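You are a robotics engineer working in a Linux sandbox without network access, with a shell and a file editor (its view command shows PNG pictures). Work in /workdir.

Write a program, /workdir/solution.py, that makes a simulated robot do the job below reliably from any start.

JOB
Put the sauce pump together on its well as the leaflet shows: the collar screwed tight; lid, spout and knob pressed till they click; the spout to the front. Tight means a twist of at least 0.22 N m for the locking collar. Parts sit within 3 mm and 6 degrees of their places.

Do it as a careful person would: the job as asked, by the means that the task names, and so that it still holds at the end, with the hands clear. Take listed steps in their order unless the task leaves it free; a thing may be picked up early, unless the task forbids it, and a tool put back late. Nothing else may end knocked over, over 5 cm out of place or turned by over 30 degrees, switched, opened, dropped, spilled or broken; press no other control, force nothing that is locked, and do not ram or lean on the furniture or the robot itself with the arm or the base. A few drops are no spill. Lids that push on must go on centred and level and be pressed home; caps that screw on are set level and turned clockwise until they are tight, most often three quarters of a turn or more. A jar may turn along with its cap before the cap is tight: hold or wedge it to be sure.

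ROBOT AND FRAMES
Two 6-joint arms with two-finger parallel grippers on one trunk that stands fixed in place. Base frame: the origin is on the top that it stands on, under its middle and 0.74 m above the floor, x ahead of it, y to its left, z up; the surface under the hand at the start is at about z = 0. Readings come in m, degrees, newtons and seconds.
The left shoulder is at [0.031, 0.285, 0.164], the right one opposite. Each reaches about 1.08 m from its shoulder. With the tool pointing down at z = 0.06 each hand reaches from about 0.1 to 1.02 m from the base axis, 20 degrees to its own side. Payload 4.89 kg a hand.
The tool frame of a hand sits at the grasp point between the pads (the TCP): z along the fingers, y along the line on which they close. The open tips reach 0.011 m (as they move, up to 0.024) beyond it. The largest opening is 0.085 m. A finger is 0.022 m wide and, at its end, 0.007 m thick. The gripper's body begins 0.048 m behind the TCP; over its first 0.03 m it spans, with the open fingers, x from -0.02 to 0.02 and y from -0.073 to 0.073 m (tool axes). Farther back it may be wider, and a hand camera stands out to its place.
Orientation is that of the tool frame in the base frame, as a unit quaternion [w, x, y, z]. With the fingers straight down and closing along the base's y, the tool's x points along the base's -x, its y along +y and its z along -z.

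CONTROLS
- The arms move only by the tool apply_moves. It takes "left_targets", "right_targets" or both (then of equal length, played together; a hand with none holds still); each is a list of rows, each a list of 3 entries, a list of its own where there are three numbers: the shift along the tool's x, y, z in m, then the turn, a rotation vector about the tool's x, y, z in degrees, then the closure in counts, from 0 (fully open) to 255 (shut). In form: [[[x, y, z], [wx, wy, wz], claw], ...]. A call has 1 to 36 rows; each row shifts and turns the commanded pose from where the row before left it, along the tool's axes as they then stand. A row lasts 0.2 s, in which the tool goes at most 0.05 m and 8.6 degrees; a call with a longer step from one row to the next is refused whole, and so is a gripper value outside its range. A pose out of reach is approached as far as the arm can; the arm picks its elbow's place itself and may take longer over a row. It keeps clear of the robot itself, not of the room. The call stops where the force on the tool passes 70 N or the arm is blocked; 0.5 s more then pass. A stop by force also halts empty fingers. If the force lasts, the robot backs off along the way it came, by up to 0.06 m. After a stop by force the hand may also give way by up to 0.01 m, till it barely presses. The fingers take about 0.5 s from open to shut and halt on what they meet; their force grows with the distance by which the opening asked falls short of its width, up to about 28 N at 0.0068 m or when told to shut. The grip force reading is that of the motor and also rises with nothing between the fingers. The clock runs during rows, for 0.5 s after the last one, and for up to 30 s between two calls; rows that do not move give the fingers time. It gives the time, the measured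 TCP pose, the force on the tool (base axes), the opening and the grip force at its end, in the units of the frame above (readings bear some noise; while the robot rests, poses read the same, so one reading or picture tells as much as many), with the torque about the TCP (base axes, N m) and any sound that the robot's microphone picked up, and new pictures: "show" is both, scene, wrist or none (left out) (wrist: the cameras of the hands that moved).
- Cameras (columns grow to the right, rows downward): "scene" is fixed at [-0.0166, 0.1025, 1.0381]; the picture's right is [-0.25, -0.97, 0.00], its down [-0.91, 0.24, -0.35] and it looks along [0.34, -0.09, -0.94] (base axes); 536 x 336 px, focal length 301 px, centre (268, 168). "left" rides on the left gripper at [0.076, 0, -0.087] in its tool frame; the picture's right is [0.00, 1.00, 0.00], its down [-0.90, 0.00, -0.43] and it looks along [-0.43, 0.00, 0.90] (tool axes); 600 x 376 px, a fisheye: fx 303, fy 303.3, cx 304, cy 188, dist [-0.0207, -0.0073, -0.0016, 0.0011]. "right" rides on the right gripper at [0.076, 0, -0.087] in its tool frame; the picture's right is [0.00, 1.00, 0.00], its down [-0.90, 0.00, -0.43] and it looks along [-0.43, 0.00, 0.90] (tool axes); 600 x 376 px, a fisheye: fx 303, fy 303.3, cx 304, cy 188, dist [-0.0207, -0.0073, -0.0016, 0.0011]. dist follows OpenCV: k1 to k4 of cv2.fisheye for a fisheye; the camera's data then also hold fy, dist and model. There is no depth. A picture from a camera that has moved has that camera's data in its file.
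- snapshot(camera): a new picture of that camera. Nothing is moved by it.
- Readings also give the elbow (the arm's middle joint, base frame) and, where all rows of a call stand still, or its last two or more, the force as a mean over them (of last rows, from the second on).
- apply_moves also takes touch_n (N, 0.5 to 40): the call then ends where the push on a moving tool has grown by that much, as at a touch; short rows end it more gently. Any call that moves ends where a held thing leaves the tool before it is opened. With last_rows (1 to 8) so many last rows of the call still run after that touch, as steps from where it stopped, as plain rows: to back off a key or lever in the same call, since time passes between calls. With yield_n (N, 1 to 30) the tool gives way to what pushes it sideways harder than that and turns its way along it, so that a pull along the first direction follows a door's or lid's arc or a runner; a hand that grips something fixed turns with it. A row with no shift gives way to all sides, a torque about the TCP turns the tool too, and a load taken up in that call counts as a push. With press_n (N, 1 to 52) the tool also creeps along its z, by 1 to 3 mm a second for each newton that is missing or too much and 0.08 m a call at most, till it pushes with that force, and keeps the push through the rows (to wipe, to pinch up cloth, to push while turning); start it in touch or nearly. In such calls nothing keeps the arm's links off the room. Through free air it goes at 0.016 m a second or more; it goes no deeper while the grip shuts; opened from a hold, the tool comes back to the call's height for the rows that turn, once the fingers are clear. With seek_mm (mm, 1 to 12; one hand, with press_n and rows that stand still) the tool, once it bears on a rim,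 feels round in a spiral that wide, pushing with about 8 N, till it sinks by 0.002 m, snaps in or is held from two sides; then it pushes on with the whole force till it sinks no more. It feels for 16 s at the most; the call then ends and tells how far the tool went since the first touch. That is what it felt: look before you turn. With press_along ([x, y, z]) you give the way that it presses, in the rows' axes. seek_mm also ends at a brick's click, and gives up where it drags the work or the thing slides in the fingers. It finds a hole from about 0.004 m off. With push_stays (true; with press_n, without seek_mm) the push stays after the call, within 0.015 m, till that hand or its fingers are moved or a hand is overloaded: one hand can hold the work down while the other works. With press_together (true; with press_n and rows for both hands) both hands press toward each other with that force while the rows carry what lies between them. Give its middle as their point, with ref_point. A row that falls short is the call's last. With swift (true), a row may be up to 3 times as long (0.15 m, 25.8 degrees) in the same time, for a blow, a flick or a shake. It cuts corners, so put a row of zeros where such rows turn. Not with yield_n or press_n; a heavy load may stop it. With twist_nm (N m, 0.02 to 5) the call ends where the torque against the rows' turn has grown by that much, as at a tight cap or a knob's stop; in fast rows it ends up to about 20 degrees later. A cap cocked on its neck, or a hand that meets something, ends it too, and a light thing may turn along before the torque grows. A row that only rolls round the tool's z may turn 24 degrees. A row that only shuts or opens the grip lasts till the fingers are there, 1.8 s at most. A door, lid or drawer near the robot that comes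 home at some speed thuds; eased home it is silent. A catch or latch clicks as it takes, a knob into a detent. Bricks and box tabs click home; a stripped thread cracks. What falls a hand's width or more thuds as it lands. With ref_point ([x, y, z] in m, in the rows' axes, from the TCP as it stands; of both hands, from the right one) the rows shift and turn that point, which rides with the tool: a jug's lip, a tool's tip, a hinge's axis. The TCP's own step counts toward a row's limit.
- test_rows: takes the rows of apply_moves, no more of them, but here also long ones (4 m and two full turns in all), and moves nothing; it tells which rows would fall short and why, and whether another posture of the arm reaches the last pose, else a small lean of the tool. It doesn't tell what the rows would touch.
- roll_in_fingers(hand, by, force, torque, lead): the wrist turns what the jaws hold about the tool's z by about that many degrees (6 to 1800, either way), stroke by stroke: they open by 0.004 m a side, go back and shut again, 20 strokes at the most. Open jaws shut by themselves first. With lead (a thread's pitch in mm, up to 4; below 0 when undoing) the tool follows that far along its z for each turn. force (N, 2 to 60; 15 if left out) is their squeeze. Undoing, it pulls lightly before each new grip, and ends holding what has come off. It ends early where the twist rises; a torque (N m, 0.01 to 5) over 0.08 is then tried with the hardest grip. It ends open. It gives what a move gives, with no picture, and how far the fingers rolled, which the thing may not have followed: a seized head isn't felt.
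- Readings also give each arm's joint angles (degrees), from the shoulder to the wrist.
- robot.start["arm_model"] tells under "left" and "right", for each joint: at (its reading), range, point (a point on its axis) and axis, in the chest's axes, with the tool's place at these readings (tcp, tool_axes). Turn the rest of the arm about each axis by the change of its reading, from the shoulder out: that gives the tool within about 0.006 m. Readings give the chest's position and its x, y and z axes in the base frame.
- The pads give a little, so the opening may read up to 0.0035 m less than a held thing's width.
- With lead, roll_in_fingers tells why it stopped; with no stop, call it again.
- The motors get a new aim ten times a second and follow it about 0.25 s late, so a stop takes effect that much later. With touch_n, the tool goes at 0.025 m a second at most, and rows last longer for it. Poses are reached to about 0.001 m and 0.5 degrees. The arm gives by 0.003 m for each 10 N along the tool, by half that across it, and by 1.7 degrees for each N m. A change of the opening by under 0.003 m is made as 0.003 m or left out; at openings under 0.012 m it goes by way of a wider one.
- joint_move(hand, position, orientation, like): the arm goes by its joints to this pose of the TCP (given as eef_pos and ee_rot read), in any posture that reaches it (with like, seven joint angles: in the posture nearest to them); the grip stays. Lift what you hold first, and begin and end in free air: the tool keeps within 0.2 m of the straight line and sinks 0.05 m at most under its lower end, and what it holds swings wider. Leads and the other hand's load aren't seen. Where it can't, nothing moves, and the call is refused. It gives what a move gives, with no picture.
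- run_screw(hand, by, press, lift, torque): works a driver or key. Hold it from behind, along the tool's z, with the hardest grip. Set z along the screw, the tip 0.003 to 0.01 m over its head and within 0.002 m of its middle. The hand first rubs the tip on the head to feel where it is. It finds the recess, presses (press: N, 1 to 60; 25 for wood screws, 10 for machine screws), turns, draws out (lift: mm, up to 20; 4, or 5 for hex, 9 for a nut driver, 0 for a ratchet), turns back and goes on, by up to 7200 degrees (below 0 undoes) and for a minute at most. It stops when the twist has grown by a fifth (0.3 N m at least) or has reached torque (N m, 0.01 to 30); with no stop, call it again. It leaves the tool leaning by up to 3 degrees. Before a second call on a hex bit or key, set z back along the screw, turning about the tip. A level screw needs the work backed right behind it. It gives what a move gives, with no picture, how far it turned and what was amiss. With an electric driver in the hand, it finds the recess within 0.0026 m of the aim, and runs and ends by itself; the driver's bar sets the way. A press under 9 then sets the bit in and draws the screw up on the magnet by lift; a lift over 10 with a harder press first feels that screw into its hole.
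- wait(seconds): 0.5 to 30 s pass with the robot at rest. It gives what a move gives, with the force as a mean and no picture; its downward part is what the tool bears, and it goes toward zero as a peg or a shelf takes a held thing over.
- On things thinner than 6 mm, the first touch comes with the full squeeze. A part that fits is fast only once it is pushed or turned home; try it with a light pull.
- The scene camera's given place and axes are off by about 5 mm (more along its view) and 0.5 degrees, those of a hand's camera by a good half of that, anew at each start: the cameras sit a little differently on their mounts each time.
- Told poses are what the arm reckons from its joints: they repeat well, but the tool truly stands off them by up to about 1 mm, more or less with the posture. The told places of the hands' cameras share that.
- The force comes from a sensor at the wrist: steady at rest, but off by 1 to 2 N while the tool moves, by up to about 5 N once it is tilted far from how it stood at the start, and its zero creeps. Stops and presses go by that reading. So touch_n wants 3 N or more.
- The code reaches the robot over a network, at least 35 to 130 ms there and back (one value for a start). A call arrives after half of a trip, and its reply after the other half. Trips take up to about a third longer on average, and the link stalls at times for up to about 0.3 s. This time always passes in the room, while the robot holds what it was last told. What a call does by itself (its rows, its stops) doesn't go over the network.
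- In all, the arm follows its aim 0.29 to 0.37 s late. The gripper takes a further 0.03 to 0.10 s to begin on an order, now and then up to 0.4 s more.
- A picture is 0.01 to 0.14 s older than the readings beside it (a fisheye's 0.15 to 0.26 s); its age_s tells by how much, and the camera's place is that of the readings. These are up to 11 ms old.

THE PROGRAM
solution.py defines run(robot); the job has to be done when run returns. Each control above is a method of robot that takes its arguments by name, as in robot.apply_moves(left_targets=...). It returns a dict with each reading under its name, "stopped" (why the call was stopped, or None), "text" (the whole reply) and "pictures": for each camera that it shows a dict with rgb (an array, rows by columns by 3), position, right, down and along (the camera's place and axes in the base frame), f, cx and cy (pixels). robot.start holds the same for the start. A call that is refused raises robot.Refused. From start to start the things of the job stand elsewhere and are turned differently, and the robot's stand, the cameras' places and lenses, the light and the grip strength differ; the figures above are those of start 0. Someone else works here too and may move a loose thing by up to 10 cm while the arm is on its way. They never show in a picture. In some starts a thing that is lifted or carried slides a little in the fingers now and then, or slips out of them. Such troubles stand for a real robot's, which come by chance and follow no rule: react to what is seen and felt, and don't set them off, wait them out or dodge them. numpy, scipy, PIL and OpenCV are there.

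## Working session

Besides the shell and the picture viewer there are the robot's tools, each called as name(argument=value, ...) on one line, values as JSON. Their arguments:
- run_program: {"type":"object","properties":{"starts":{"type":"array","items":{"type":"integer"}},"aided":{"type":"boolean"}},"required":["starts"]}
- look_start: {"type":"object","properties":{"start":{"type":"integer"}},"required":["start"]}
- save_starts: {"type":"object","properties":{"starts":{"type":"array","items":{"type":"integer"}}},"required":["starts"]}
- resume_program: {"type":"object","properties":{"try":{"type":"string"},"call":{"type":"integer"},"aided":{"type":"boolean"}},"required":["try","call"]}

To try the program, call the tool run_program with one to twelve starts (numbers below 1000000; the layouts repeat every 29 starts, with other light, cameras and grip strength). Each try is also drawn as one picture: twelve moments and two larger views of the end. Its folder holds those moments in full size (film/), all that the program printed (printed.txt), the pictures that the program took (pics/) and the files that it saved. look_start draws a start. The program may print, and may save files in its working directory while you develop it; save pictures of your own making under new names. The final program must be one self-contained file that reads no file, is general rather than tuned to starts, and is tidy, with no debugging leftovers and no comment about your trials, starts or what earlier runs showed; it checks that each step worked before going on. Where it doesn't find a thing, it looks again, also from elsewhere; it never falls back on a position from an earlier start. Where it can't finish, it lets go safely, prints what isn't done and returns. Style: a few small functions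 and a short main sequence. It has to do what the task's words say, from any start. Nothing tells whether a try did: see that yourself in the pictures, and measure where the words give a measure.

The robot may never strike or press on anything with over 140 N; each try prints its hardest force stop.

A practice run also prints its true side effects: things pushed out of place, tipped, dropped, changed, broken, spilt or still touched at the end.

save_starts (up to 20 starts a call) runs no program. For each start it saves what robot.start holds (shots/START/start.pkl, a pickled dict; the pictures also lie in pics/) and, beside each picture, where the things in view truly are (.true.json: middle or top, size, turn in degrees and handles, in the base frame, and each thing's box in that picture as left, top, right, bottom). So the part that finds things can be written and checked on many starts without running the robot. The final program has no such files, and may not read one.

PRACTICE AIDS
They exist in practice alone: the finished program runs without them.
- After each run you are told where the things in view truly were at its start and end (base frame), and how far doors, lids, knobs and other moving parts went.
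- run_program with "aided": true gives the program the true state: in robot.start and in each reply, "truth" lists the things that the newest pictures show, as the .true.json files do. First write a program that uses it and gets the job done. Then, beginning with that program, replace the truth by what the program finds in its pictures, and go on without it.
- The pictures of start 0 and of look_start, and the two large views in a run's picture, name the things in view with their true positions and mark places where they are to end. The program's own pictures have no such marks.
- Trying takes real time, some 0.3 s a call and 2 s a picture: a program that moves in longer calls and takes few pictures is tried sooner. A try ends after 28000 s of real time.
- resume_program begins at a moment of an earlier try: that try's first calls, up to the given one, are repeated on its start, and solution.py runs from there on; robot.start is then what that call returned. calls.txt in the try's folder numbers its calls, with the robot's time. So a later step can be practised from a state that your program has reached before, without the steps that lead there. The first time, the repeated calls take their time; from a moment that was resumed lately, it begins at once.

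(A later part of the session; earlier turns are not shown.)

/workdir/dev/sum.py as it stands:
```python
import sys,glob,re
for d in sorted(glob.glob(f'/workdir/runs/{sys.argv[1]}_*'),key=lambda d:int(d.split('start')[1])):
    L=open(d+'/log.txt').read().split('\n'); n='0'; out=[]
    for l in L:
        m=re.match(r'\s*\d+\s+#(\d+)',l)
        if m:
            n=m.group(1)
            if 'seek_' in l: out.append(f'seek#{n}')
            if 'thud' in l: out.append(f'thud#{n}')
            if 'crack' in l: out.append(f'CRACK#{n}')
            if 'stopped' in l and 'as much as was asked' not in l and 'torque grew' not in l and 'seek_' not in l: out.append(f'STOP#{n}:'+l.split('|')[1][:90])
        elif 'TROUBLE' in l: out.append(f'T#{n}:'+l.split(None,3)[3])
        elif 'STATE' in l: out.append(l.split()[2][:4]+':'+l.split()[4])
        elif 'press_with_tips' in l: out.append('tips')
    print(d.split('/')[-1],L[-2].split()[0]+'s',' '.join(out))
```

run_program(starts=[127,128,129,131,133,134,141,130], aided=true)

```text
start 127: the program ran to its end; ended at 1070 s after 429 calls; force stops 0; side effects: none; picture: runs/044_start127/film.png
truly, at the start (base frame, m): pump barrel middle [0.412, 0.315, 0.048], turned 60.0 degrees; valve ball middle [0.339, 0.342, 0.008], turned -39.0 degrees; pump spring middle [0.039, 0.24, 0.025], turned 132.0 degrees; pump plunger middle [0.2, 0.37, 0.061], turned -86.0 degrees; portion ring middle [0.159, 0.036, 0.008], turned -63.0 degrees; well lid middle [0.341, -0.359, 0.017], turned -28.0 degrees; locking collar middle [0.369, -0.047, 0.013], turned -138.0 degrees; spout head middle [0.057, -0.219, 0.01], turned 132.0 degrees; pump knob middle [0.084, -0.037, 0.013], turned -107.0 degrees; leaflet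 middle [0.535, 0.058, 0.133], turned -89.0 degrees; drying board middle [0.206, 0.28, 0.012], turned -86.0 degrees
truly, at the end (base frame, m): pump plunger middle [0.258, 0.05, 0.151], turned -60.0 degrees; portion ring middle [0.258, 0.05, 0.147], turned -47.0 degrees; well lid middle [0.258, 0.05, 0.109], turned 0.0 degrees; locking collar middle [0.258, 0.05, 0.127], turned -130.0 degrees; spout head middle [0.215, 0.049, 0.209], turned -89.0 degrees; pump knob middle [0.257, 0.049, 0.235], turned -93.0 degrees; leaflet middle [0.535, 0.058, 0.133], turned -89.0 degrees; drying board middle [0.206, 0.28, 0.012], turned -86.0 degrees; drying board middle [0.203, -0.21, 0.011], turned -90.0 degrees
T#39 the lid has moved
T#53 the right arm did not get through: stopped in row 7 (right hand): the held thing left the tool; the commanded pose is now the measured one
The pump is put together.

start 128: the program ran to its end; ended at 966 s after 421 calls; force stops 0; side effects: none; picture: runs/044_start128/film.png
truly, at the start (base frame, m): pump barrel middle [0.449, 0.263, 0.048], turned -93.0 degrees; valve ball middle [0.317, -0.16, 0.008], turned -58.0 degrees; pump spring middle [0.144, 0.254, 0.025], turned 134.0 degrees; pump plunger middle [0.278, 0.29, 0.061], turned -90.0 degrees; portion ring middle [0.376, -0.401, 0.008], turned 31.0 degrees; well lid middle [0.372, -0.269, 0.017], turned -91.0 degrees; locking collar middle [0.108, 0.031, 0.013], turned 165.0 degrees; spout head middle [0.383, -0.544, 0.01], turned -65.0 degrees; pump knob middle [0.432, -0.022, 0.013], turned 103.0 degrees; leaflet middle [0.612, -0.076, 0.133], turned -94.0 degrees
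truly, at the end (base frame, m): pump plunger middle [0.308, -0.05, 0.151], turned -51.0 degrees; portion ring middle [0.308, -0.05, 0.147], turned 89.0 degrees; well lid middle [0.308, -0.05, 0.109], turned 0.0 degrees; locking collar middle [0.308, -0.05, 0.127], turned 170.0 degrees; spout head middle [0.265, -0.05, 0.21], turned -90.0 degrees; pump knob middle [0.308, -0.05, 0.235], turned 88.0 degrees; leaflet middle [0.612, -0.076, 0.133], turned -94.0 degrees; drying board middle [0.253, -0.31, 0.011], turned -90.0 degrees; drying board middle [0.278, 0.2, 0.012], turned -90.0 degrees
T#278 the ring has moved
The pump is put together.

start 129: the program ran to its end; ended at 906 s after 399 calls; force stops 0; side effects: none; picture: runs/044_start129/film.png
truly, at the start (base frame, m): pump barrel middle [0.111, 0.003, 0.048], turned 27.0 degrees; valve ball middle [0.397, -0.075, 0.008], turned 0.0 degrees; pump spring middle [0.329, 0.096, 0.025], turned 70.0 degrees; pump plunger middle [0.24, 0.317, 0.061], turned -91.0 degrees; portion ring middle [0.468, -0.35, 0.008], turned 17.0 degrees; well lid middle [0.394, -0.225, 0.017], turned 149.0 degrees; locking collar middle [0.198, -0.084, 0.013], turned 102.0 degrees; spout head middle [0.283, -0.454, 0.01], turned 28.0 degrees; pump knob middle [0.358, -0.357, 0.013], turned -18.0 degrees; leaflet middle [0.604, -0.026, 0.133], turned -92.0 degrees
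truly, at the end (base frame, m): pump plunger middle [0.308, -0.05, 0.151], turned -84.0 degrees; portion ring middle [0.308, -0.05, 0.147], turned 18.0 degrees; well lid middle [0.308, -0.05, 0.109], turned 180.0 degrees; locking collar middle [0.308, -0.05, 0.127], turned 109.0 degrees; spout head middle [0.265, -0.05, 0.209], turned -90.0 degrees; pump knob middle [0.308, -0.05, 0.235], turned 42.0 degrees; leaflet middle [0.604, -0.026, 0.133], turned -92.0 degrees; drying board middle [0.238, 0.227, 0.012], turned -91.0 degrees; drying board middle [0.253, -0.31, 0.011], turned -90.0 degrees
The pump is put together.

start 131: the program ran to its end; ended at 1008 s after 422 calls; force stops 0; side effects: none; picture: runs/044_start131/film.png
truly, at the start (base frame, m): pump barrel middle [0.428, 0.119, 0.048], turned -32.0 degrees; valve ball middle [0.357, 0.381, 0.008], turned 12.0 degrees; pump spring middle [0.391, 0.185, 0.025], turned 71.0 degrees; pump plunger middle [0.221, 0.419, 0.061], turned -101.0 degrees; portion ring middle [0.082, -0.202, 0.012], turned 122.0 degrees; well lid middle [0.343, -0.116, 0.017], turned 92.0 degrees; locking collar middle [0.306, -0.309, 0.013], turned 152.0 degrees; spout head middle [0.443, -0.359, 0.01], turned -162.0 degrees; pump knob middle [0.442, 0.008, 0.013], turned -123.0 degrees; leaflet middle [0.624, 0.058, 0.133], turned -90.0 degrees
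truly, at the end (base frame, m): pump plunger middle [0.308, 0.05, 0.151], turned -139.0 degrees; portion ring middle [0.308, 0.05, 0.147], turned 97.0 degrees; well lid middle [0.308, 0.05, 0.109], turned 90.0 degrees; locking collar middle [0.308, 0.05, 0.127], turned 174.0 degrees; spout head middle [0.265, 0.05, 0.209], turned -90.0 degrees; pump knob middle [0.308, 0.05, 0.235], turned -139.0 degrees; leaflet middle [0.624, 0.058, 0.133], turned -90.0 degrees; drying board middle [0.14, -0.102, 0.011], turned -97.0 degrees; drying board middle [0.204, 0.331, 0.012], turned -101.0 degrees
T#182 the hand met something on its way to the collar
The pump is put together.

start 133: the program ran to its end; ended at 986 s after 404 calls; force stops 0; side effects: none; picture: runs/044_start133/film.png
truly, at the start (base frame, m): pump barrel middle [0.382, 0.347, 0.048], turned -130.0 degrees; valve ball middle [0.194, 0.305, 0.008], turned -160.0 degrees; pump spring middle [0.282, 0.525, 0.025], turned 54.0 degrees; pump plunger middle [0.253, 0.454, 0.061], turned -95.0 degrees; portion ring middle [0.184, 0.149, 0.008], turned 86.0 degrees; well lid middle [0.419, -0.06, 0.017], turned -92.0 degrees; locking collar middle [0.342, -0.224, 0.013], turned -71.0 degrees; spout head middle [0.091, -0.111, 0.01], turned 118.0 degrees; pump knob middle [0.429, 0.063, 0.013], turned 121.0 degrees; leaflet middle [0.579, 0.247, 0.133], turned -92.0 degrees; drying board middle [0.253, -0.11, 0.011], turned -90.0 degrees; drying board middle [0.246, 0.365, 0.012], turned -95.0 degrees
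truly, at the end (base frame, m): pump plunger middle [0.308, 0.15, 0.151], turned -95.0 degrees; portion ring middle [0.308, 0.15, 0.147], turned 107.0 degrees; well lid middle [0.308, 0.15, 0.109], turned -90.0 degrees; locking collar middle [0.308, 0.15, 0.127], turned -30.0 degrees; spout head middle [0.266, 0.149, 0.209], turned -89.0 degrees; pump knob middle [0.308, 0.15, 0.235], turned 136.0 degrees; leaflet middle [0.579, 0.247, 0.133], turned -92.0 degrees; drying board middle [0.246, 0.365, 0.012], turned -95.0 degrees; drying board middle [0.253, -0.11, 0.011], turned -90.0 degrees
The pump is put together.

start 134: the program ran to its end; ended at 939 s after 404 calls; force stops 0; side effects: none; picture: runs/044_start134/film.png
truly, at the start (base frame, m): pump barrel middle [0.352, 0.202, 0.048], turned -118.0 degrees; valve ball middle [0.337, 0.442, 0.008], turned 175.0 degrees; pump spring middle [0.133, 0.045, 0.025], turned -162.0 degrees; pump plunger middle [0.257, 0.408, 0.061], turned -88.0 degrees; well lid middle [0.392, -0.11, 0.017], turned -80.0 degrees; locking collar middle [0.166, -0.21, 0.013], turned 82.0 degrees; spout head middle [0.291, -0.37, 0.01], turned -109.0 degrees; pump knob middle [0.375, -0.288, 0.013], turned -73.0 degrees; leaflet middle [0.608, -0.084, 0.133], turned -86.0 degrees
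truly, at the end (base frame, m): pump plunger middle [0.307, 0.05, 0.151], turned -100.0 degrees; portion ring middle [0.308, 0.05, 0.147], turned 95.0 degrees; well lid middle [0.308, 0.05, 0.109], turned -90.0 degrees; locking collar middle [0.308, 0.05, 0.127], turned 102.0 degrees; spout head middle [0.265, 0.05, 0.209], turned -90.0 degrees; pump knob middle [0.307, 0.05, 0.235], turned -58.0 degrees; leaflet middle [0.608, -0.084, 0.133], turned -86.0 degrees; drying board middle [0.261, 0.318, 0.012], turned -88.0 degrees; drying board middle [0.253, -0.21, 0.011], turned -90.0 degrees
The pump is put together.

start 141: the program ran to its end; ended at 1237 s after 533 calls; force stops 0; side effects: none; picture: runs/044_start141/film.png
truly, at the start (base frame, m): pump barrel middle [0.342, 0.242, 0.048], turned 162.0 degrees; valve ball middle [0.357, 0.048, 0.008], turned -51.0 degrees; pump spring middle [0.381, 0.42, 0.011], turned -10.0 degrees; pump plunger middle [0.336, 0.524, 0.061], turned -100.0 degrees; portion ring middle [0.319, 0.149, 0.016], turned -46.0 degrees; well lid middle [0.425, -0.145, 0.017], turned -121.0 degrees; locking collar middle [0.213, 0.064, 0.013], turned 111.0 degrees; spout head middle [0.108, 0.053, 0.01], turned 64.0 degrees; pump knob middle [0.05, -0.185, 0.013], turned 117.0 degrees; leaflet middle [0.555, 0.227, 0.133], turned -91.0 degrees; drying board middle [0.253, -0.11, 0.011], turned -90.0 degrees; drying board middle [0.32, 0.436, 0.012], turned -100.0 degrees
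truly, at the end (base frame, m): pump plunger middle [0.308, 0.15, 0.152], turned -60.0 degrees; portion ring middle [0.308, 0.15, 0.149], turned 18.0 degrees; well lid middle [0.308, 0.15, 0.11], turned -90.0 degrees; locking collar middle [0.308, 0.15, 0.129], turned 121.0 degrees; spout head middle [0.265, 0.15, 0.211], turned -90.0 degrees; pump knob middle [0.307, 0.149, 0.236], turned 132.0 degrees; leaflet middle [0.555, 0.227, 0.133], turned -91.0 degrees; drying board middle [0.253, -0.11, 0.011], turned -90.0 degrees; drying board middle [0.32, 0.436, 0.012], turned -100.0 degrees
T#150 the hand met something on its way to the spring
T#178 the spring does not go in
tips
T#386 the ring is not in the right hand
The pump is put together.

start 130: the program ran to its end; ended at 1025 s after 460 calls; force stops 0; side effects: none; picture: runs/044_start130/film.png
truly, at the start (base frame, m): pump barrel middle [0.084, 0.206, 0.048], turned 106.0 degrees; valve ball middle [0.162, 0.088, 0.008], turned -4.0 degrees; pump spring middle [0.432, 0.194, 0.025], turned -151.0 degrees; pump plunger middle [0.356, 0.358, 0.061], turned -97.0 degrees; portion ring middle [0.45, -0.008, 0.008], turned -2.0 degrees; well lid middle [0.392, -0.184, 0.017], turned 75.0 degrees; locking collar middle [0.254, -0.072, 0.018], turned 140.0 degrees; spout head middle [0.385, -0.376, 0.01], turned 131.0 degrees; pump knob middle [0.07, -0.085, 0.013], turned -25.0 degrees; leaflet middle [0.602, -0.03, 0.133], turned -86.0 degrees; drying board middle [0.344, 0.269, 0.012], turned -97.0 degrees
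truly, at the end (base frame, m): pump plunger middle [0.308, 0.049, 0.151], turned -69.0 degrees; portion ring middle [0.308, 0.05, 0.147], turned -1.0 degrees; well lid middle [0.308, 0.05, 0.109], turned 90.0 degrees; locking collar middle [0.308, 0.05, 0.127], turned 125.0 degrees; spout head middle [0.265, 0.049, 0.209], turned -90.0 degrees; pump knob middle [0.308, 0.049, 0.235], turned -39.0 degrees; leaflet middle [0.602, -0.03, 0.133], turned -86.0 degrees; drying board middle [0.344, 0.269, 0.012], turned -97.0 degrees; drying board middle [0.253, -0.21, 0.011], turned -90.0 degrees
tips
T#85 the lid does not sit in its place
The pump is put together.
```

```bash
cd /workdir; python3 dev/sum.py 044 | cut -c1-600; grep -n "heard" runs/044_start141/log.txt | cut -c1-260; grep -il "leant" runs/044_*/log.txt
```

```text
044_start127 1584s surv:33 T#38:the lid has moved thud#53 STOP#53: heard: thud / stopped in row 7 (right hand): the held thing left the tool; the commanded  T#53:the right arm did not get through: stopped in row 7 (right hand): the held thing left the tool; the commanded pose is now the measured one lid:89 barr:117 ball:137 spri:155 plun:185 coll:225 scre:282 ring:324 spou:377 knob:409
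044_start128 1469s surv:33 lid:67 barr:94 thud#110 ball:114 spri:132 plun:159 coll:199 scre:257 T#277:the ring has moved ring:320 spou:367 knob:402
044_start129 1411s surv:33 lid:64 barr:91 ball:112 spri:129 plun:155 coll:195 scre:252 ring:293 spou:344 knob:379
044_start130 1549s surv:34 tips STOP#80: stopped in row 3 (right hand): the held thing left the tool; the commanded pose is now th T#84:the lid does not sit in its place lid:112 barr:140 ball:160 spri:177 plun:204 coll:246 scre:317 ring:357 spou:407 knob:440
044_start131 1539s surv:33 lid:62 barr:90 thud#106 ball:110 spri:127 plun:156 T#182:the hand met something on its way to the collar coll:223 scre:280 ring:320 spou:368 knob:402
044_start133 1506s surv:33 lid:65 barr:92 thud#108 ball:112 spri:131 plun:161 coll:202 scre:259 ring:301 spou:350 knob:385
044_start134 1419s surv:34 lid:67 barr:94 thud#110 ball:114 spri:131 plun:157 coll:199 scre:256 ring:296 spou:350 knob:384
044_start141 1832s surv:33 lid:86 barr:113 thud#129 ball:133 T#150:the hand met something on its way to the spring seek#169 seek#176 T#178:the spring does not go in spri:203 plun:231 seek#266 coll:282 scre:344 tips STOP#386: stopped in row 8 (right hand): the held thing left the tool; the commanded pose is now th T#386:the ring is not in the right hand ring:431 spou:481 knob:513
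103:  463   #79 l {'left_': 3} c 255 tcp [308.8 149.8 126. ] F [-3.6 -1.4 16. ] Tz 0.04 o 43.9 q6 11.5 | heard: snap
174:  615   #129 r {'right': 3} c 171 tcp [308.1 151.3 165.1] F [-0.2  0.1 -0.4] Tz 0.01 o 28.3 q6 -54.7 | heard: thud
361: 1043   #264 l {'left_': 26, 'touch': 6} c 255 tcp [306.4 149.9 159.5] F [-0.8 -0.7 -0.8] Tz 0.01 o 52.3 q6 -138.4 | heard: pop / stopped in row 25 (left hand): the force on the tool changed by as much as was asked; the commanded pose now lies on the row's
395: 1115   #289 l {'left_': 3} c 64 tcp [308.6 150.3 157.3] F [-1.   0.3 -1. ] Tz 0.02 o 64.3 q6 80.0 | heard: snap
613: 1675   #472 l {'left_': 3} c 255 tcp [309.4 133.6 212.4] F [-2.4  0.9  7. ] Tz -0.08 o 28.1 q6 144.9 | heard: snap
660: 1775   #506 r {'right': 3} c 255 tcp [311.6 152.7 255.7] F [-0.5 -1.3 16.1] Tz 0.01 o 37.9 q6 -158.9 | heard: snap
```

```bash
cd /workdir; sed -n 335,500p runs/044_start141/log.txt | grep -v "  view" | cut -c1-215
```

```text
  988   #245 l {'left_': 6} c 160 tcp [308.2 150.5 264.4] F [-0.5 -0.4 -1.5] Tz 0.0 o 31.7 q6 89.8 | 
  989   #246 l {'left_': 3} c 0 tcp [308.2 150.5 264.4] F [-0.5 -0.1 -1.5] Tz 0.0 o 85.0 q6 89.8 | 
  989 > locate see_collar
  991   #247 l {'left_': 9} c 0 tcp [232.9  83.8  95.1] F [-1.3 -0.4 -0.9] Tz 0.02 o 85.0 q6 86.5 | 
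  998   #249 l {'left_': 34} c 0 tcp [214.8  72.9  99.2] F [-1.1 -0.4 -0.9] Tz 0.04 o 85.0 q6 -74.7 | 
 1000 search collar 2 0.64 [212.6  64.1  12.6] t0.1 y-1 TRUE [213.  64.  13.] t0 y111.0 foot 0.0
 1001 plan collar ('left', 'hand tilt', 0, 'held', '[ 0.   0.  33.4] t180.0 y-0', (0.016, np.float64(0.055)))
 1004   #251 l {'left_': 19} c 0 tcp [212.5  63.5  88.9] F [-0.9 -0.5 -1.2] Tz 0.02 o 85.0 q6 -134.1 | 
 1006 still_there True TRUE [213.  64.  13.] t0 y111.0 foot 0.0
 1007   #253 l {'left_': 3} c 52 tcp [212.5  63.5  88.8] F [-0.7 -0.4 -1.2] Tz 0.01 o 67.9 q6 -134.1 | 
 1008   #254 l {'left_': 3} c 52 tcp [212.9  64.7  87.7] F [-0.5 -0.4 -1.4] Tz 0.01 o 67.9 q6 -134.3 | 
 1011   #255 l {'left_': 13, 'touch': 6} c 52 tcp [213.   64.7  33.9] F [-0.8 -0.2 -0.9] Tz 0.03 o 67.9 q6 -133.8 | 
 1012   #256 l {'left_': 3} c 255 tcp [213.1  64.6  34. ] F [-0.8 -0.1 -1.1] Tz 0.02 o 52.8 q6 -133.8 | 
 1015   #257 l {'left_': 8} c 255 tcp [212.5  65.3  89.7] F [-0.7 -0.1 -1.6] Tz 0.0 o 52.8 q6 -133.8 | 
 1020   #258 l {'left_': 16} c 255 tcp [308.2 149.4 250.3] F [-1.4 -0.2 -1.3] Tz 0.01 o 52.8 q6 -139.1 | 
 1020 > measure_held held_collar
 1027   #260 r {'right': 15} c 0 tcp [411.3  90.  331.2] F [1.9 0.1 0.7] Tz 0.09 o 85.0 q6 -131.7 | 
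 1028 best_fit 2 [308.1 149.5 216.9] t0.3 y15 -> [309.3 149.9 217.8] t1.1 y15 0.48 ['TRUE [308. 149. 229.] t0 y126.0 foot 0.216']
 1028 best_fit 2 [308.1 149.5 216.9] t0.3 y15 -> [309.2 149.8 217.8] t1.4 y15 0.48 ['TRUE [308. 149. 229.] t0 y126.0 foot 0.216']
 1030   #262 l {'left_': 3} c 255 tcp [306.7 149.8 249.9] F [-0.9 -0.4 -1.6] Tz 0.01 o 52.8 q6 -138.8 | 
 1032   #263 l {'left_': 3} c 255 tcp [306.7 149.7 249.8] F [-0.9 -0.3 -1.6] Tz 0.01 o 52.8 q6 -138.5 | 
 1043   #264 l {'left_': 26, 'touch': 6} c 255 tcp [306.4 149.9 159.5] F [-0.8 -0.7 -0.8] Tz 0.01 o 52.3 q6 -138.4 | heard: pop / stopped in row 25 (left hand): the force on the tool changed by as much as was asked;
 1045   #265 l {'left_': 4, 'touch': 6} c 255 tcp [306.5 149.9 159.5] F [-1.1 -0.5 -0.5] Tz 0.01 o 52.3 q6 -138.5 | stopped in row 3 (left hand): the force on the tool changed by as much as was asked; the commanded 
 1056   #266 l {'left_': 4, 'press': [-0.02, 0.01, 1.0], 'seek_': 4} c 255 tcp [305.8 148.6 159.1] F [-0.6  1.  -0.5] Tz -0.11 o 52.1 q6 -138.5 | the left tool went since the first touch: [-0.0008, -0.0014, -0.0006]
 1057   #267 l {'left_': 3, 'touch': 6} c 255 tcp [305.8 148.6 159.1] F [-0.5  0.2 -0.5] Tz -0.11 o 52.1 q6 -138.5 | stopped in row 2 (left hand): the force on the tool changed by as much as was asked; the commanded
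 1057 lower False 2.6
 1062   #268 l {'left_': 9} c 255 tcp [306.  148.5 250.3] F [-0.9  0.3 -1.8] Tz 0.0 o 52.1 q6 -138.4 | 
 1064   #269 l {'left_': 3} c 255 tcp [306.6 149.8 250.3] F [-1.  -0.1 -1.9] Tz 0.0 o 52.1 q6 -138.6 | 
 1064 > measure_held held_collar
 1068   #271 r {'right': 3} c 0 tcp [412.   91.1 332. ] F [1.9 0.8 0.3] Tz 0.15 o 85.0 q6 -131.6 | 
 1070 best_fit 2 [308.2 150.5 217.8] t0.1 y15 -> [309.6 150.8 216.2] t1.4 y15 0.54 ['TRUE [309. 151. 228.] t1 y132.0 foot 0.214']
 1070 best_fit 2 [308.2 150.5 217.8] t0.1 y15 -> [309.4 150.7 216.1] t1.8 y15 0.55 ['TRUE [309. 151. 228.] t1 y132.0 foot 0.214']
 1072   #273 l {'left_': 3} c 255 tcp [304.4 149.  251.1] F [-0.8  0.  -1.5] Tz 0.0 o 52.1 q6 -137.5 | 
 1074   #274 l {'left_': 3} c 255 tcp [304.3 149.1 250.9] F [-0.9 -0.1 -1.7] Tz 0.01 o 52.1 q6 -137.2 | 
 1085   #275 l {'left_': 26, 'touch': 6} c 255 tcp [304.7 148.8 160.4] F [ 0.4 -0.4 -0.4] Tz 0.01 o 51.6 q6 -136.9 | stopped in row 26 (left hand): the force on the tool changed by as much as was asked; the commande
 1085 lower True 2.4
 1087   #276 l {'left_': 3} c 64 tcp [304.6 148.8 160.4] F [-1.   0.  -1.4] Tz 0.01 o 63.6 q6 -136.9 | 
 1089   #277 l {'left_': 8} c 64 tcp [301.  148.1 240.1] F [-1.   0.4 -1.2] Tz 0.0 o 63.6 q6 -136.5 | 
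 1091   #278 l {'left_': 3} c 0 tcp [301.  148.1 240. ] F [-1.3  0.4 -1.2] Tz 0.0 o 85.0 q6 -136.5 | 
 1091 > inspect on_collar
 1094   #279 l {'left_': 13} c 0 tcp [324.1 176.3 230.2] F [-0.8 -1.  -1.2] Tz -0.03 o 85.0 q6 -130.8 | 
 1100   #281 l {'left_': 23} c 0 tcp [281.6 165.2 229.7] F [-0.8 -0.3 -1.7] Tz 0.01 o 85.0 q6 -7.1 | 
 1101 best_fit 2 [308.6 150.2 124. ] t0.3 y15 -> [307.7 150.  124.3] t1.0 y15 0.58 ['TRUE [308. 150. 138.] t0 y134.0 foot 0.125']
 1101 STATE collar call 282 MB 411
 1101 > screw_collar screw
 1103   #283 l {'left_': 9} c 0 tcp [308.  150.6 225.8] F [-0.9  0.3 -1.3] Tz 0.02 o 85.0 q6 -3.8 | 
 1105   #284 l {'left_': 3} c 0 tcp [308.1 150.7 225.8] F [-0.9  0.3 -1.4] Tz 0.01 o 85.0 q6 -4.6 | 
 1106   #285 l {'left_': 3} c 64 tcp [308.4 149.7 225.9] F [-0.9  0.3 -1.5] Tz 0.01 o 64.3 q6 -4.5 | 
 1108   #286 l {'left_': 8} c 64 tcp [308.4 150.  225.7] F [-0.8  0.6 -1.7] Tz 0.01 o 64.3 q6 80.1 | 
 1110   #287 l {'left_': 15, 'touch': 6} c 64 tcp [308.7 150.4 166.2] F [-0.4 -0.3 -1.2] Tz 0.03 o 64.3 q6 80.0 | 
 1113   #288 l {'left_': 18, 'touch': 3} c 64 tcp [308.7 150.1 156.2] F [-0.9  0.2 -0.3] Tz 0.01 o 64.3 q6 80.0 | stopped in row 13 (left hand): the force on the tool changed by as much as was asked; the commanded p
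 1115   #289 l {'left_': 3} c 64 tcp [308.6 150.3 157.3] F [-1.   0.3 -1. ] Tz 0.02 o 64.3 q6 80.0 | heard: snap
 1116   #290 l {'left_': 3} c 91 tcp [308.6 150.3 157.3] F [-0.9  0.2 -0.9] Tz 0.02 o 55.2 q6 80.0 | 
 1118   #291 l {'left_': 3} c 255 tcp [308.2 150.5 157.4] F [-1.1  0.1 -0.7] Tz 0.01 o 52.8 q6 80.1 | 
 1131   #292 l {'left_': 23, 'twist': 0.3} c 255 tcp [307.7 149.3 156. ] F [-3.5 -4.8  0.7] Tz 0.07 o 52.8 q6 -80.0 | 
 1136   #293 l {'left_': 3} c 64 tcp [307.7 149.2 156.2] F [-1.  -0.2 -0.6] Tz 0.02 o 63.6 q6 -80.1 | 
 1142   #294 l {'left_': 23} c 64 tcp [308.3 150.  157. ] F [-0.8  0.1 -1.2] Tz 0.01 o 63.6 q6 80.4 | 
 1143   #295 l {'left_': 3} c 64 tcp [308.4 150.  158.2] F [-0.7  0.1 -1.1] Tz 0.01 o 63.6 q6 80.4 | 
 1145   #296 l {'left_': 3} c 91 tcp [308.4 150.  158.2] F [-0.8  0.2 -1.1] Tz 0.0 o 54.7 q6 80.4 | 
 1147   #297 l {'left_': 3} c 255 tcp [308.1 150.2 158.3] F [-0.9  0.1 -0.9] Tz 0.01 o 52.8 q6 80.4 | 
 1160   #298 l {'left_': 23, 'twist': 0.3} c 255 tcp [307.7 149.3 156.7] F [-4.5 -3.8  2. ] Tz 0.03 o 52.8 q6 -80.2 | 
 1163   #299 l {'left_': 3} c 64 tcp [307.6 149.3 156.7] F [-0.5  0.1 -1.2] Tz 0.01 o 63.6 q6 -80.2 | 
 1170   #300 l {'left_': 23} c 64 tcp [308.2 150.6 157.7] F [-0.8 -0.1 -0.9] Tz 0.0 o 63.6 q6 79.9 | 
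 1171   #301 l {'left_': 3} c 64 tcp [308.2 150.6 157.7] F [-0.9 -0.1 -1.1] Tz 0.0 o 63.6 q6 79.8 | 
 1173   #302 l {'left_': 3} c 91 tcp [308.2 150.6 157.7] F [-0.6  0.1 -1.1] Tz 0.0 o 54.7 q6 79.8 | 
 1177   #303 l {'left_': 3} c 255 tcp [308.3 150.6 157.8] F [-0.9 -0.1 -0.9] Tz -0.01 o 51.6 q6 79.8 | 
 1193   #304 l {'left_': 22, 'twist': 0.3} c 255 tcp [307.6 149.1 156.5] F [-5.3 -4.7  1.1] Tz -0.01 o 51.1 q6 -80.0 | 
 1196   #305 l {'left_': 3} c 64 tcp [307.5 149.1 156.5] F [-1.   0.  -1.1] Tz 0.0 o 63.6 q6 -80.1 | 
 1203   #306 l {'left_': 23} c 64 tcp [308.3 150.5 158.3] F [-0.9 -0.1 -1.1] Tz 0.0 o 63.6 q6 80.0 | 
 1205   #307 l {'left_': 3} c 64 tcp [308.1 150.4 157. ] F [-0.4 -0.1 -1.4] Tz 0.01 o 63.6 q6 80.0 | 
 1206   #308 l {'left_': 3} c 91 tcp [308.1 150.4 157. ] F [-0.8  0.1 -1.2] Tz 0.0 o 54.5 q6 80.0 | 
 1209   #309 l {'left_': 3} c 255 tcp [308.1 150.4 157.2] F [-0.6 -0.1 -1.3] Tz 0.0 o 52.8 q6 80.0 | 
 1223   #310 l {'left_': 23, 'twist': 0.3} c 255 tcp [307.5 149.5 156. ] F [-4.1 -4.3  1.3] Tz 0.07 o 52.8 q6 -80.0 | 
 1227   #311 l {'left_': 3} c 64 tcp [307.5 149.4 156.3] F [-1.1  0.  -0.6] Tz 0.0 o 63.6 q6 -80.0 | 
 1235   #312 l {'left_': 23} c 64 tcp [308.6 150.2 157. ] F [-1.3  0.  -1.2] Tz 0.0 o 63.6 q6 80.2 | 
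 1236   #313 l {'left_': 3} c 64 tcp [308.7 150.2 157.8] F [-1.2  0.2 -1.3] Tz -0.01 o 63.6 q6 80.2 | 
 1238   #314 l {'left_': 3} c 91 tcp [308.7 150.2 157.8] F [-1.1  0.4 -1.6] Tz 0.0 o 54.7 q6 80.2 | 
 1242   #315 l {'left_': 3} c 255 tcp [308.3 150.5 157.8] F [-1.4  0.4 -1.1] Tz 0.01 o 52.8 q6 80.2 | 
 1258   #316 l {'left_': 23, 'twist': 0.3} c 255 tcp [307.6 149.2 156.3] F [-3.7 -4.5  0.9] Tz 0.04 o 52.8 q6 -80.1 | 
 1261   #317 l {'left_': 3} c 64 tcp [307.6 149.2 156.2] F [-0.7 -0.3 -0.9] Tz 0.0 o 63.6 q6 -80.2 | 
 1267   #318 l {'left_': 23} c 64 tcp [308.5 150.4 157.1] F [-0.9 -0.3 -1. ] Tz -0.01 o 63.6 q6 80.2 | 
 1268   #319 l {'left_': 3} c 64 tcp [308.5 150.2 158.1] F [-1.1 -0.3 -1.4] Tz -0.01 o 63.6 q6 80.2 | 
 1269   #320 l {'left_': 3} c 91 tcp [308.6 150.2 158.1] F [-1.  -0.3 -1.3] Tz -0.01 o 54.5 q6 80.2 | 
 1271   #321 l {'left_': 3} c 255 tcp [308.4 150.3 158.3] F [-1.3 -0.4 -1.5] Tz 0.0 o 51.6 q6 80.2 | 
 1287   #322 l {'left_': 23, 'twist': 0.3} c 255 tcp [307.7 149.1 157. ] F [-3.  -4.5  0.8] Tz 0.04 o 51.6 q6 -80.2 | 
 1290   #323 l {'left_': 3} c 64 tcp [307.7 149.  157. ] F [-0.7  0.  -1.5] Tz 0.01 o 63.6 q6 -80.3 | 
 1297   #324 l {'left_': 23} c 64 tcp [308.2 150.6 158.2] F [-1.4 -0.1 -1.6] Tz 0.0 o 63.6 q6 79.9 | 
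 1298   #325 l {'left_': 3} c 64 tcp [308.1 150.5 157.2] F [-0.9  0.  -1.4] Tz 0.01 o 63.6 q6 79.9 | 
 1299   #326 l {'left_': 3} c 91 tcp [308.1 150.5 157.2] F [-1.  -0.2 -1.5] Tz 0.0 o 54.5 q6 79.9 | 
 1302   #327 l {'left_': 3} c 255 tcp [308.1 150.4 157.4] F [-1.  -0.2 -1.4] Tz -0.01 o 52.8 q6 79.9 | 
 1314   #328 l {'left_': 22, 'twist': 0.3} c 255 tcp [307.6 150.1 156.5] F [-1.8  3.  -0.6] Tz -0.11 o 52.3 q6 -49.9 | stopped in row 18 (left hand): the torque grew by the amount asked; the commanded pose is now th
 1318   #329 l {'left_': 3} c 255 tcp [307.7 150.1 156.5] F [-2.9  3.  -0.8] Tz 0.19 o 52.3 q6 -51.2 | 
 1321   #330 l {'left_': 3} c 255 tcp [307.7 149.9 156.5] F [-2.5  2.3 -0.7] Tz 0.21 o 52.3 q6 -52.9 | 
 1324   #331 l {'left_': 3} c 255 tcp [308.  149.3 156.5] F [-1.2 -2.1 -1.1] Tz 0.08 o 52.1 q6 -55.3 | 
 1326   #332 l {'left_': 3} c 255 tcp [308.  149.4 156.6] F [-1.1  0.4 -1.2] Tz 0.1 o 51.6 q6 -57.2 | 
 1329   #333 l {'left_': 3} c 255 tcp [307.9 149.4 156.6] F [-0.8 -0.3 -1.4] Tz 0.29 o 51.6 q6 -58.8 | 
 1333   #334 l {'left_': 3} c 255 tcp [307.9 149.4 156.6] F [-1.3 -0.4 -1.3] Tz 0.34 o 51.1 q6 -60.8 | 
 1336   #335 l {'left_': 3} c 255 tcp [307.9 149.4 156.6] F [-1.6 -0.2 -1.6] Tz 0.43 o 51.1 q6 -62.6 | 
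 1338   #336 l {'left_': 3} c 64 tcp [307.9 149.4 156.6] F [-1.3  0.2 -1.6] Tz 0.02 o 64.3 q6 -63.5 | 
 1342   #337 l {'left_': 20} c 64 tcp [307.9 149.4 158.3] F [-1.  -0.1 -1.4] Tz 0.0 o 64.3 q6 80.1 | 
 1343   #338 l {'left_': 7} c 64 tcp [307.6 149.5 232.9] F [-1.1 -0.4 -1.7] Tz -0.01 o 64.3 q6 80.1 | 
 1344   #339 l {'left_': 3} c 0 tcp [307.6 149.5 232.8] F [-0.9 -0.4 -1.8] Tz 0.0 o 85.0 q6 80.1 | 
 1344 > inspect on_collar
 1348   #340 l {'left_': 9} c 0 tcp [287.9 128.3 221.7] F [-1.3  0.5 -1.6] Tz -0.12 o 85.0 q6 102.2 | 
 1352   #342 l {'left_': 10} c 0 tcp [133.7  24.2 366.9] F [-1.1  0.  -1.4] Tz 0.0 o 85.0 q6 102.3 | 
 1354   #343 r {'right': 6} c 0 tcp [337.2 142.3 221.1] F [0.9 0.8 0.5] Tz 0.08 o 85.0 q6 -132.3 | 
 1355 best_fit 2 [308.3 150.4 115. ] t0.0 y-0 -> [307.9 150.  115.8] t1.5 y-0 0.55 ['TRUE [308. 150. 129.] t0 y121.0 foot 0.116']
 1355 STATE screwed call 344 MB 411
 1355 > press_with_tips tips
 1358   #345 l {'left_': 10} c 0 tcp [ 42.7 182.4 583.6] F [-1.5  0.1 -1.4] Tz -0.01 o 85.0 q6 102.2 | 
 1361   #346 r {'right': 13} c 0 tcp [308.5 150.5 258.2] F [-0.2  0.2  0.8] Tz -0.01 o 85.0 q6 -125.9 | 
 1362   #347 r {'right': 3} c 0 tcp [308.2 150.3 257.8] F [-0.3  0.1  0.6] Tz 0.01 o 85.0 q6 -125.8 | 
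 1363   #348 r {'right': 3} c 237 tcp [308.1 150.3 257.7] F [-0.3  0.2  0.2] Tz 0.0 o 6.5 q6 -125.8 | 
 1366   #349 r {'right': 16, 'touch': 4} c 237 tcp [308.4 150.7 228.6] F [-0.1  0.3  1.9] Tz 0.01 o 6.5 q6 -125.8 | stopped in row 12 (right hand): the force on the tool changed by as much as was asked; the commande
 1368   #350 r {'right': 3} c 237 tcp [308.4 150.6 228.6] F [0.2 0.1 3.2] Tz 0.01 o 6.5 q6 -125.8 | 
 1371   #351 r {'right': 3} c 237 tcp [308.5 150.8 228.5] F [-0.2 -0.1  7.6] Tz 0.02 o 6.5 q6 -125.8 | 
 1373   #352 r {'right': 3} c 237 tcp [308.6 150.9 228.5] F [-0.4 -0.6  9.6] Tz 0.01 o 6.5 q6 -125.8 | 
 1375   #353 r {'right': 3} c 237 tcp [308.2 150.9 228.4] F [ 0.8 -0.4 14.3] Tz 0.0 o 6.5 q6 -125.7 | 
 1378   #354 r {'right': 3} c 237 tcp [308.6 151.2 228.4] F [-0.9 -0.8 16.2] Tz 0.0 o 6.7 q6 -125.7 | 
 1381   #355 r {'right': 3} c 237 tcp [308.7 151.1 228.4] F [-2.3 -1.5 20.8] Tz -0.01 o 6.7 q6 -125.8 | 
 1383   #356 r {'right': 3} c 237 tcp [308.4 151.2 228.4] F [-1.1 -1.8 22.7] Tz 0.0 o 6.7 q6 -125.7 | 
 1385   #357 r {'right': 3} c 237 tcp [308.6 150.6 228.3] F [-2.3 -1.6 26.4] Tz 0.0 o 6.7 q6 -125.8 | 
 1388   #358 r {'right': 3} c 237 tcp [308.8 151.5 228.2] F [-3.2 -2.5 28.8] Tz -0.01 o 6.7 q6 -125.7 | 
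 1390   #359 r {'right': 3} c 237 tcp [308.7 151.  228.2] F [-2.7 -2.5 33. ] Tz -0.01 o 6.7 q6 -125.7 | 
 1392   #360 r {'right': 6} c 237 tcp [308.3 150.5 273.1] F [-0.5  0.4  0.6] Tz 0.0 o 6.5 q6 -125.8 | 
 1393   #361 r {'right': 3} c 0 tcp [308.3 150.6 273. ] F [-0.5  0.5  0.7] Tz 0.0 o 85.0 q6 -125.8 | 
 1393 > fit_part ring
 1393 > true_up true
 1395   #362 r {'right': 3} c 0 tcp [308.6 150.8 255.3] F [-0.6  0.5  0.9] Tz 0.01 o 85.0 q6 -125.9 | 
 1395   #363 r {'right': 3} c 0 tcp [308.6 150.9 255.3] F [-0.1  0.4  1.2] Tz 0.01 o 85.0 q6 -125.9 | 
 1396   #364 r {'right': 3} c 160 tcp [308.  150.5 255.2] F [-0.3  0.3  1.2] Tz 0.01 o 31.7 q6 -125.6 | 
 1398   #365 r {'right': 11} c 160 tcp [308.1 150.5 255.2] F [ 0.  -0.3  0.7] Tz 0.0 o 31.7 q6 -0.1 | 
 1399   #366 r {'right': 3} c 160 tcp [308.1 150.5 255.2] F [-0.4 -0.2  0.5] Tz 0.0 o 31.7 q6 -0.1 | 
 1401   #367 r {'right': 11, 'touch': 6} c 160 tcp [308.2 150.4 215. ] F [-0.2 -0.2  0.4] Tz 0.01 o 31.7 q6 -0.1 | 
 1403   #368 r {'right': 3} c 255 tcp [308.2 150.4 215.1] F [-0.4  0.1  1. ] Tz 0.01 o 13.9 q6 -0.1 | 
 1404   #369 r {'right': 3} c 160 tcp [308.2 150.4 215. ] F [-0.2  0.   0.7] Tz 0.01 o 31.7 q6 -0.1 | 
 1406   #370 r {'right': 9} c 160 tcp [308.7 149.6 214.7] F [-0.4  0.4  1. ] Tz 0.0 o 31.7 q6 -90.2 | 
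 1407   #371 r {'right': 3} c 160 tcp [308.1 150.4 214.6] F [-0.6  0.4  0.7] Tz 0.02 o 31.7 q6 -90.1 | 
 1408   #372 r {'right': 3} c 255 tcp [308.1 150.4 214.6] F [-0.1  0.1  0.6] Tz 0.02 o 13.9 q6 -90.1 | 
 1410   #373 r {'right': 3} c 160 tcp [308.1 150.4 214.6] F [-0.3  0.3  0.3] Tz 0.02 o 31.7 q6 -90.1 | 
 1412   #374 r {'right': 6} c 160 tcp [308.2 150.4 265.3] F [-0.2  0.1  0.1] Tz 0.0 o 31.7 q6 -90.1 | 
 1413   #375 r {'right': 3} c 0 tcp [308.2 150.4 265.2] F [-0.5 -0.1 -0.3] Tz 0.0 o 85.0 q6 -90.1 | 
 1413 > locate see_ring
 1417   #376 r {'right': 20} c 0 tcp [ 360.8 -288.2   81.5] F [-0.3 -0.7  1.7] Tz 0.0 o 85.0 q6 -89.9 | 
 1423   #378 r {'right': 29} c 0 tcp [ 357.5 -317.1   87.4] F [-0.7 -0.6  1.7] Tz 0.07 o 85.0 q6 51.8 | 
 1424 search ring 2 0.71 [ 359.2 -319.2    7.4] t0.0 y-1 TRUE [ 360. -319.    8.] t0 y-76.0 foot 0.0
 1425 plan ring ('right', 'hand tilt', 0, 'held', '[ 0.  -0.  26.1] t180.0 y120', (0.016, np.float64(0.055)))
 1427   #380 r {'right': 11} c 0 tcp [ 359.2 -319.5   81.2] F [ 0.3 -0.2  0.6] Tz 0.01 o 85.0 q6 54.1 | 
 1428 still_there True TRUE [ 360. -319.    8.] t0 y-76.0 foot 0.0
 1430   #382 r {'right': 3} c 130 tcp [ 359.1 -319.5   81.2] F [-0.2 -0.3  0.6] Tz 0.01 o 42.0 q6 54.1 | 
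 1431   #383 r {'right': 3} c 130 tcp [ 359.1 -319.5   81.2] F [-0.2 -0.2  0.4] Tz 0.01 o 42.0 q6 54.1 | 
 1433   #384 r {'right': 14, 'touch': 6} c 130 tcp [ 359.6 -319.3   25.8] F [-0.4 -0.1  0.9] Tz 0.0 o 42.0 q6 54.2 | 
```

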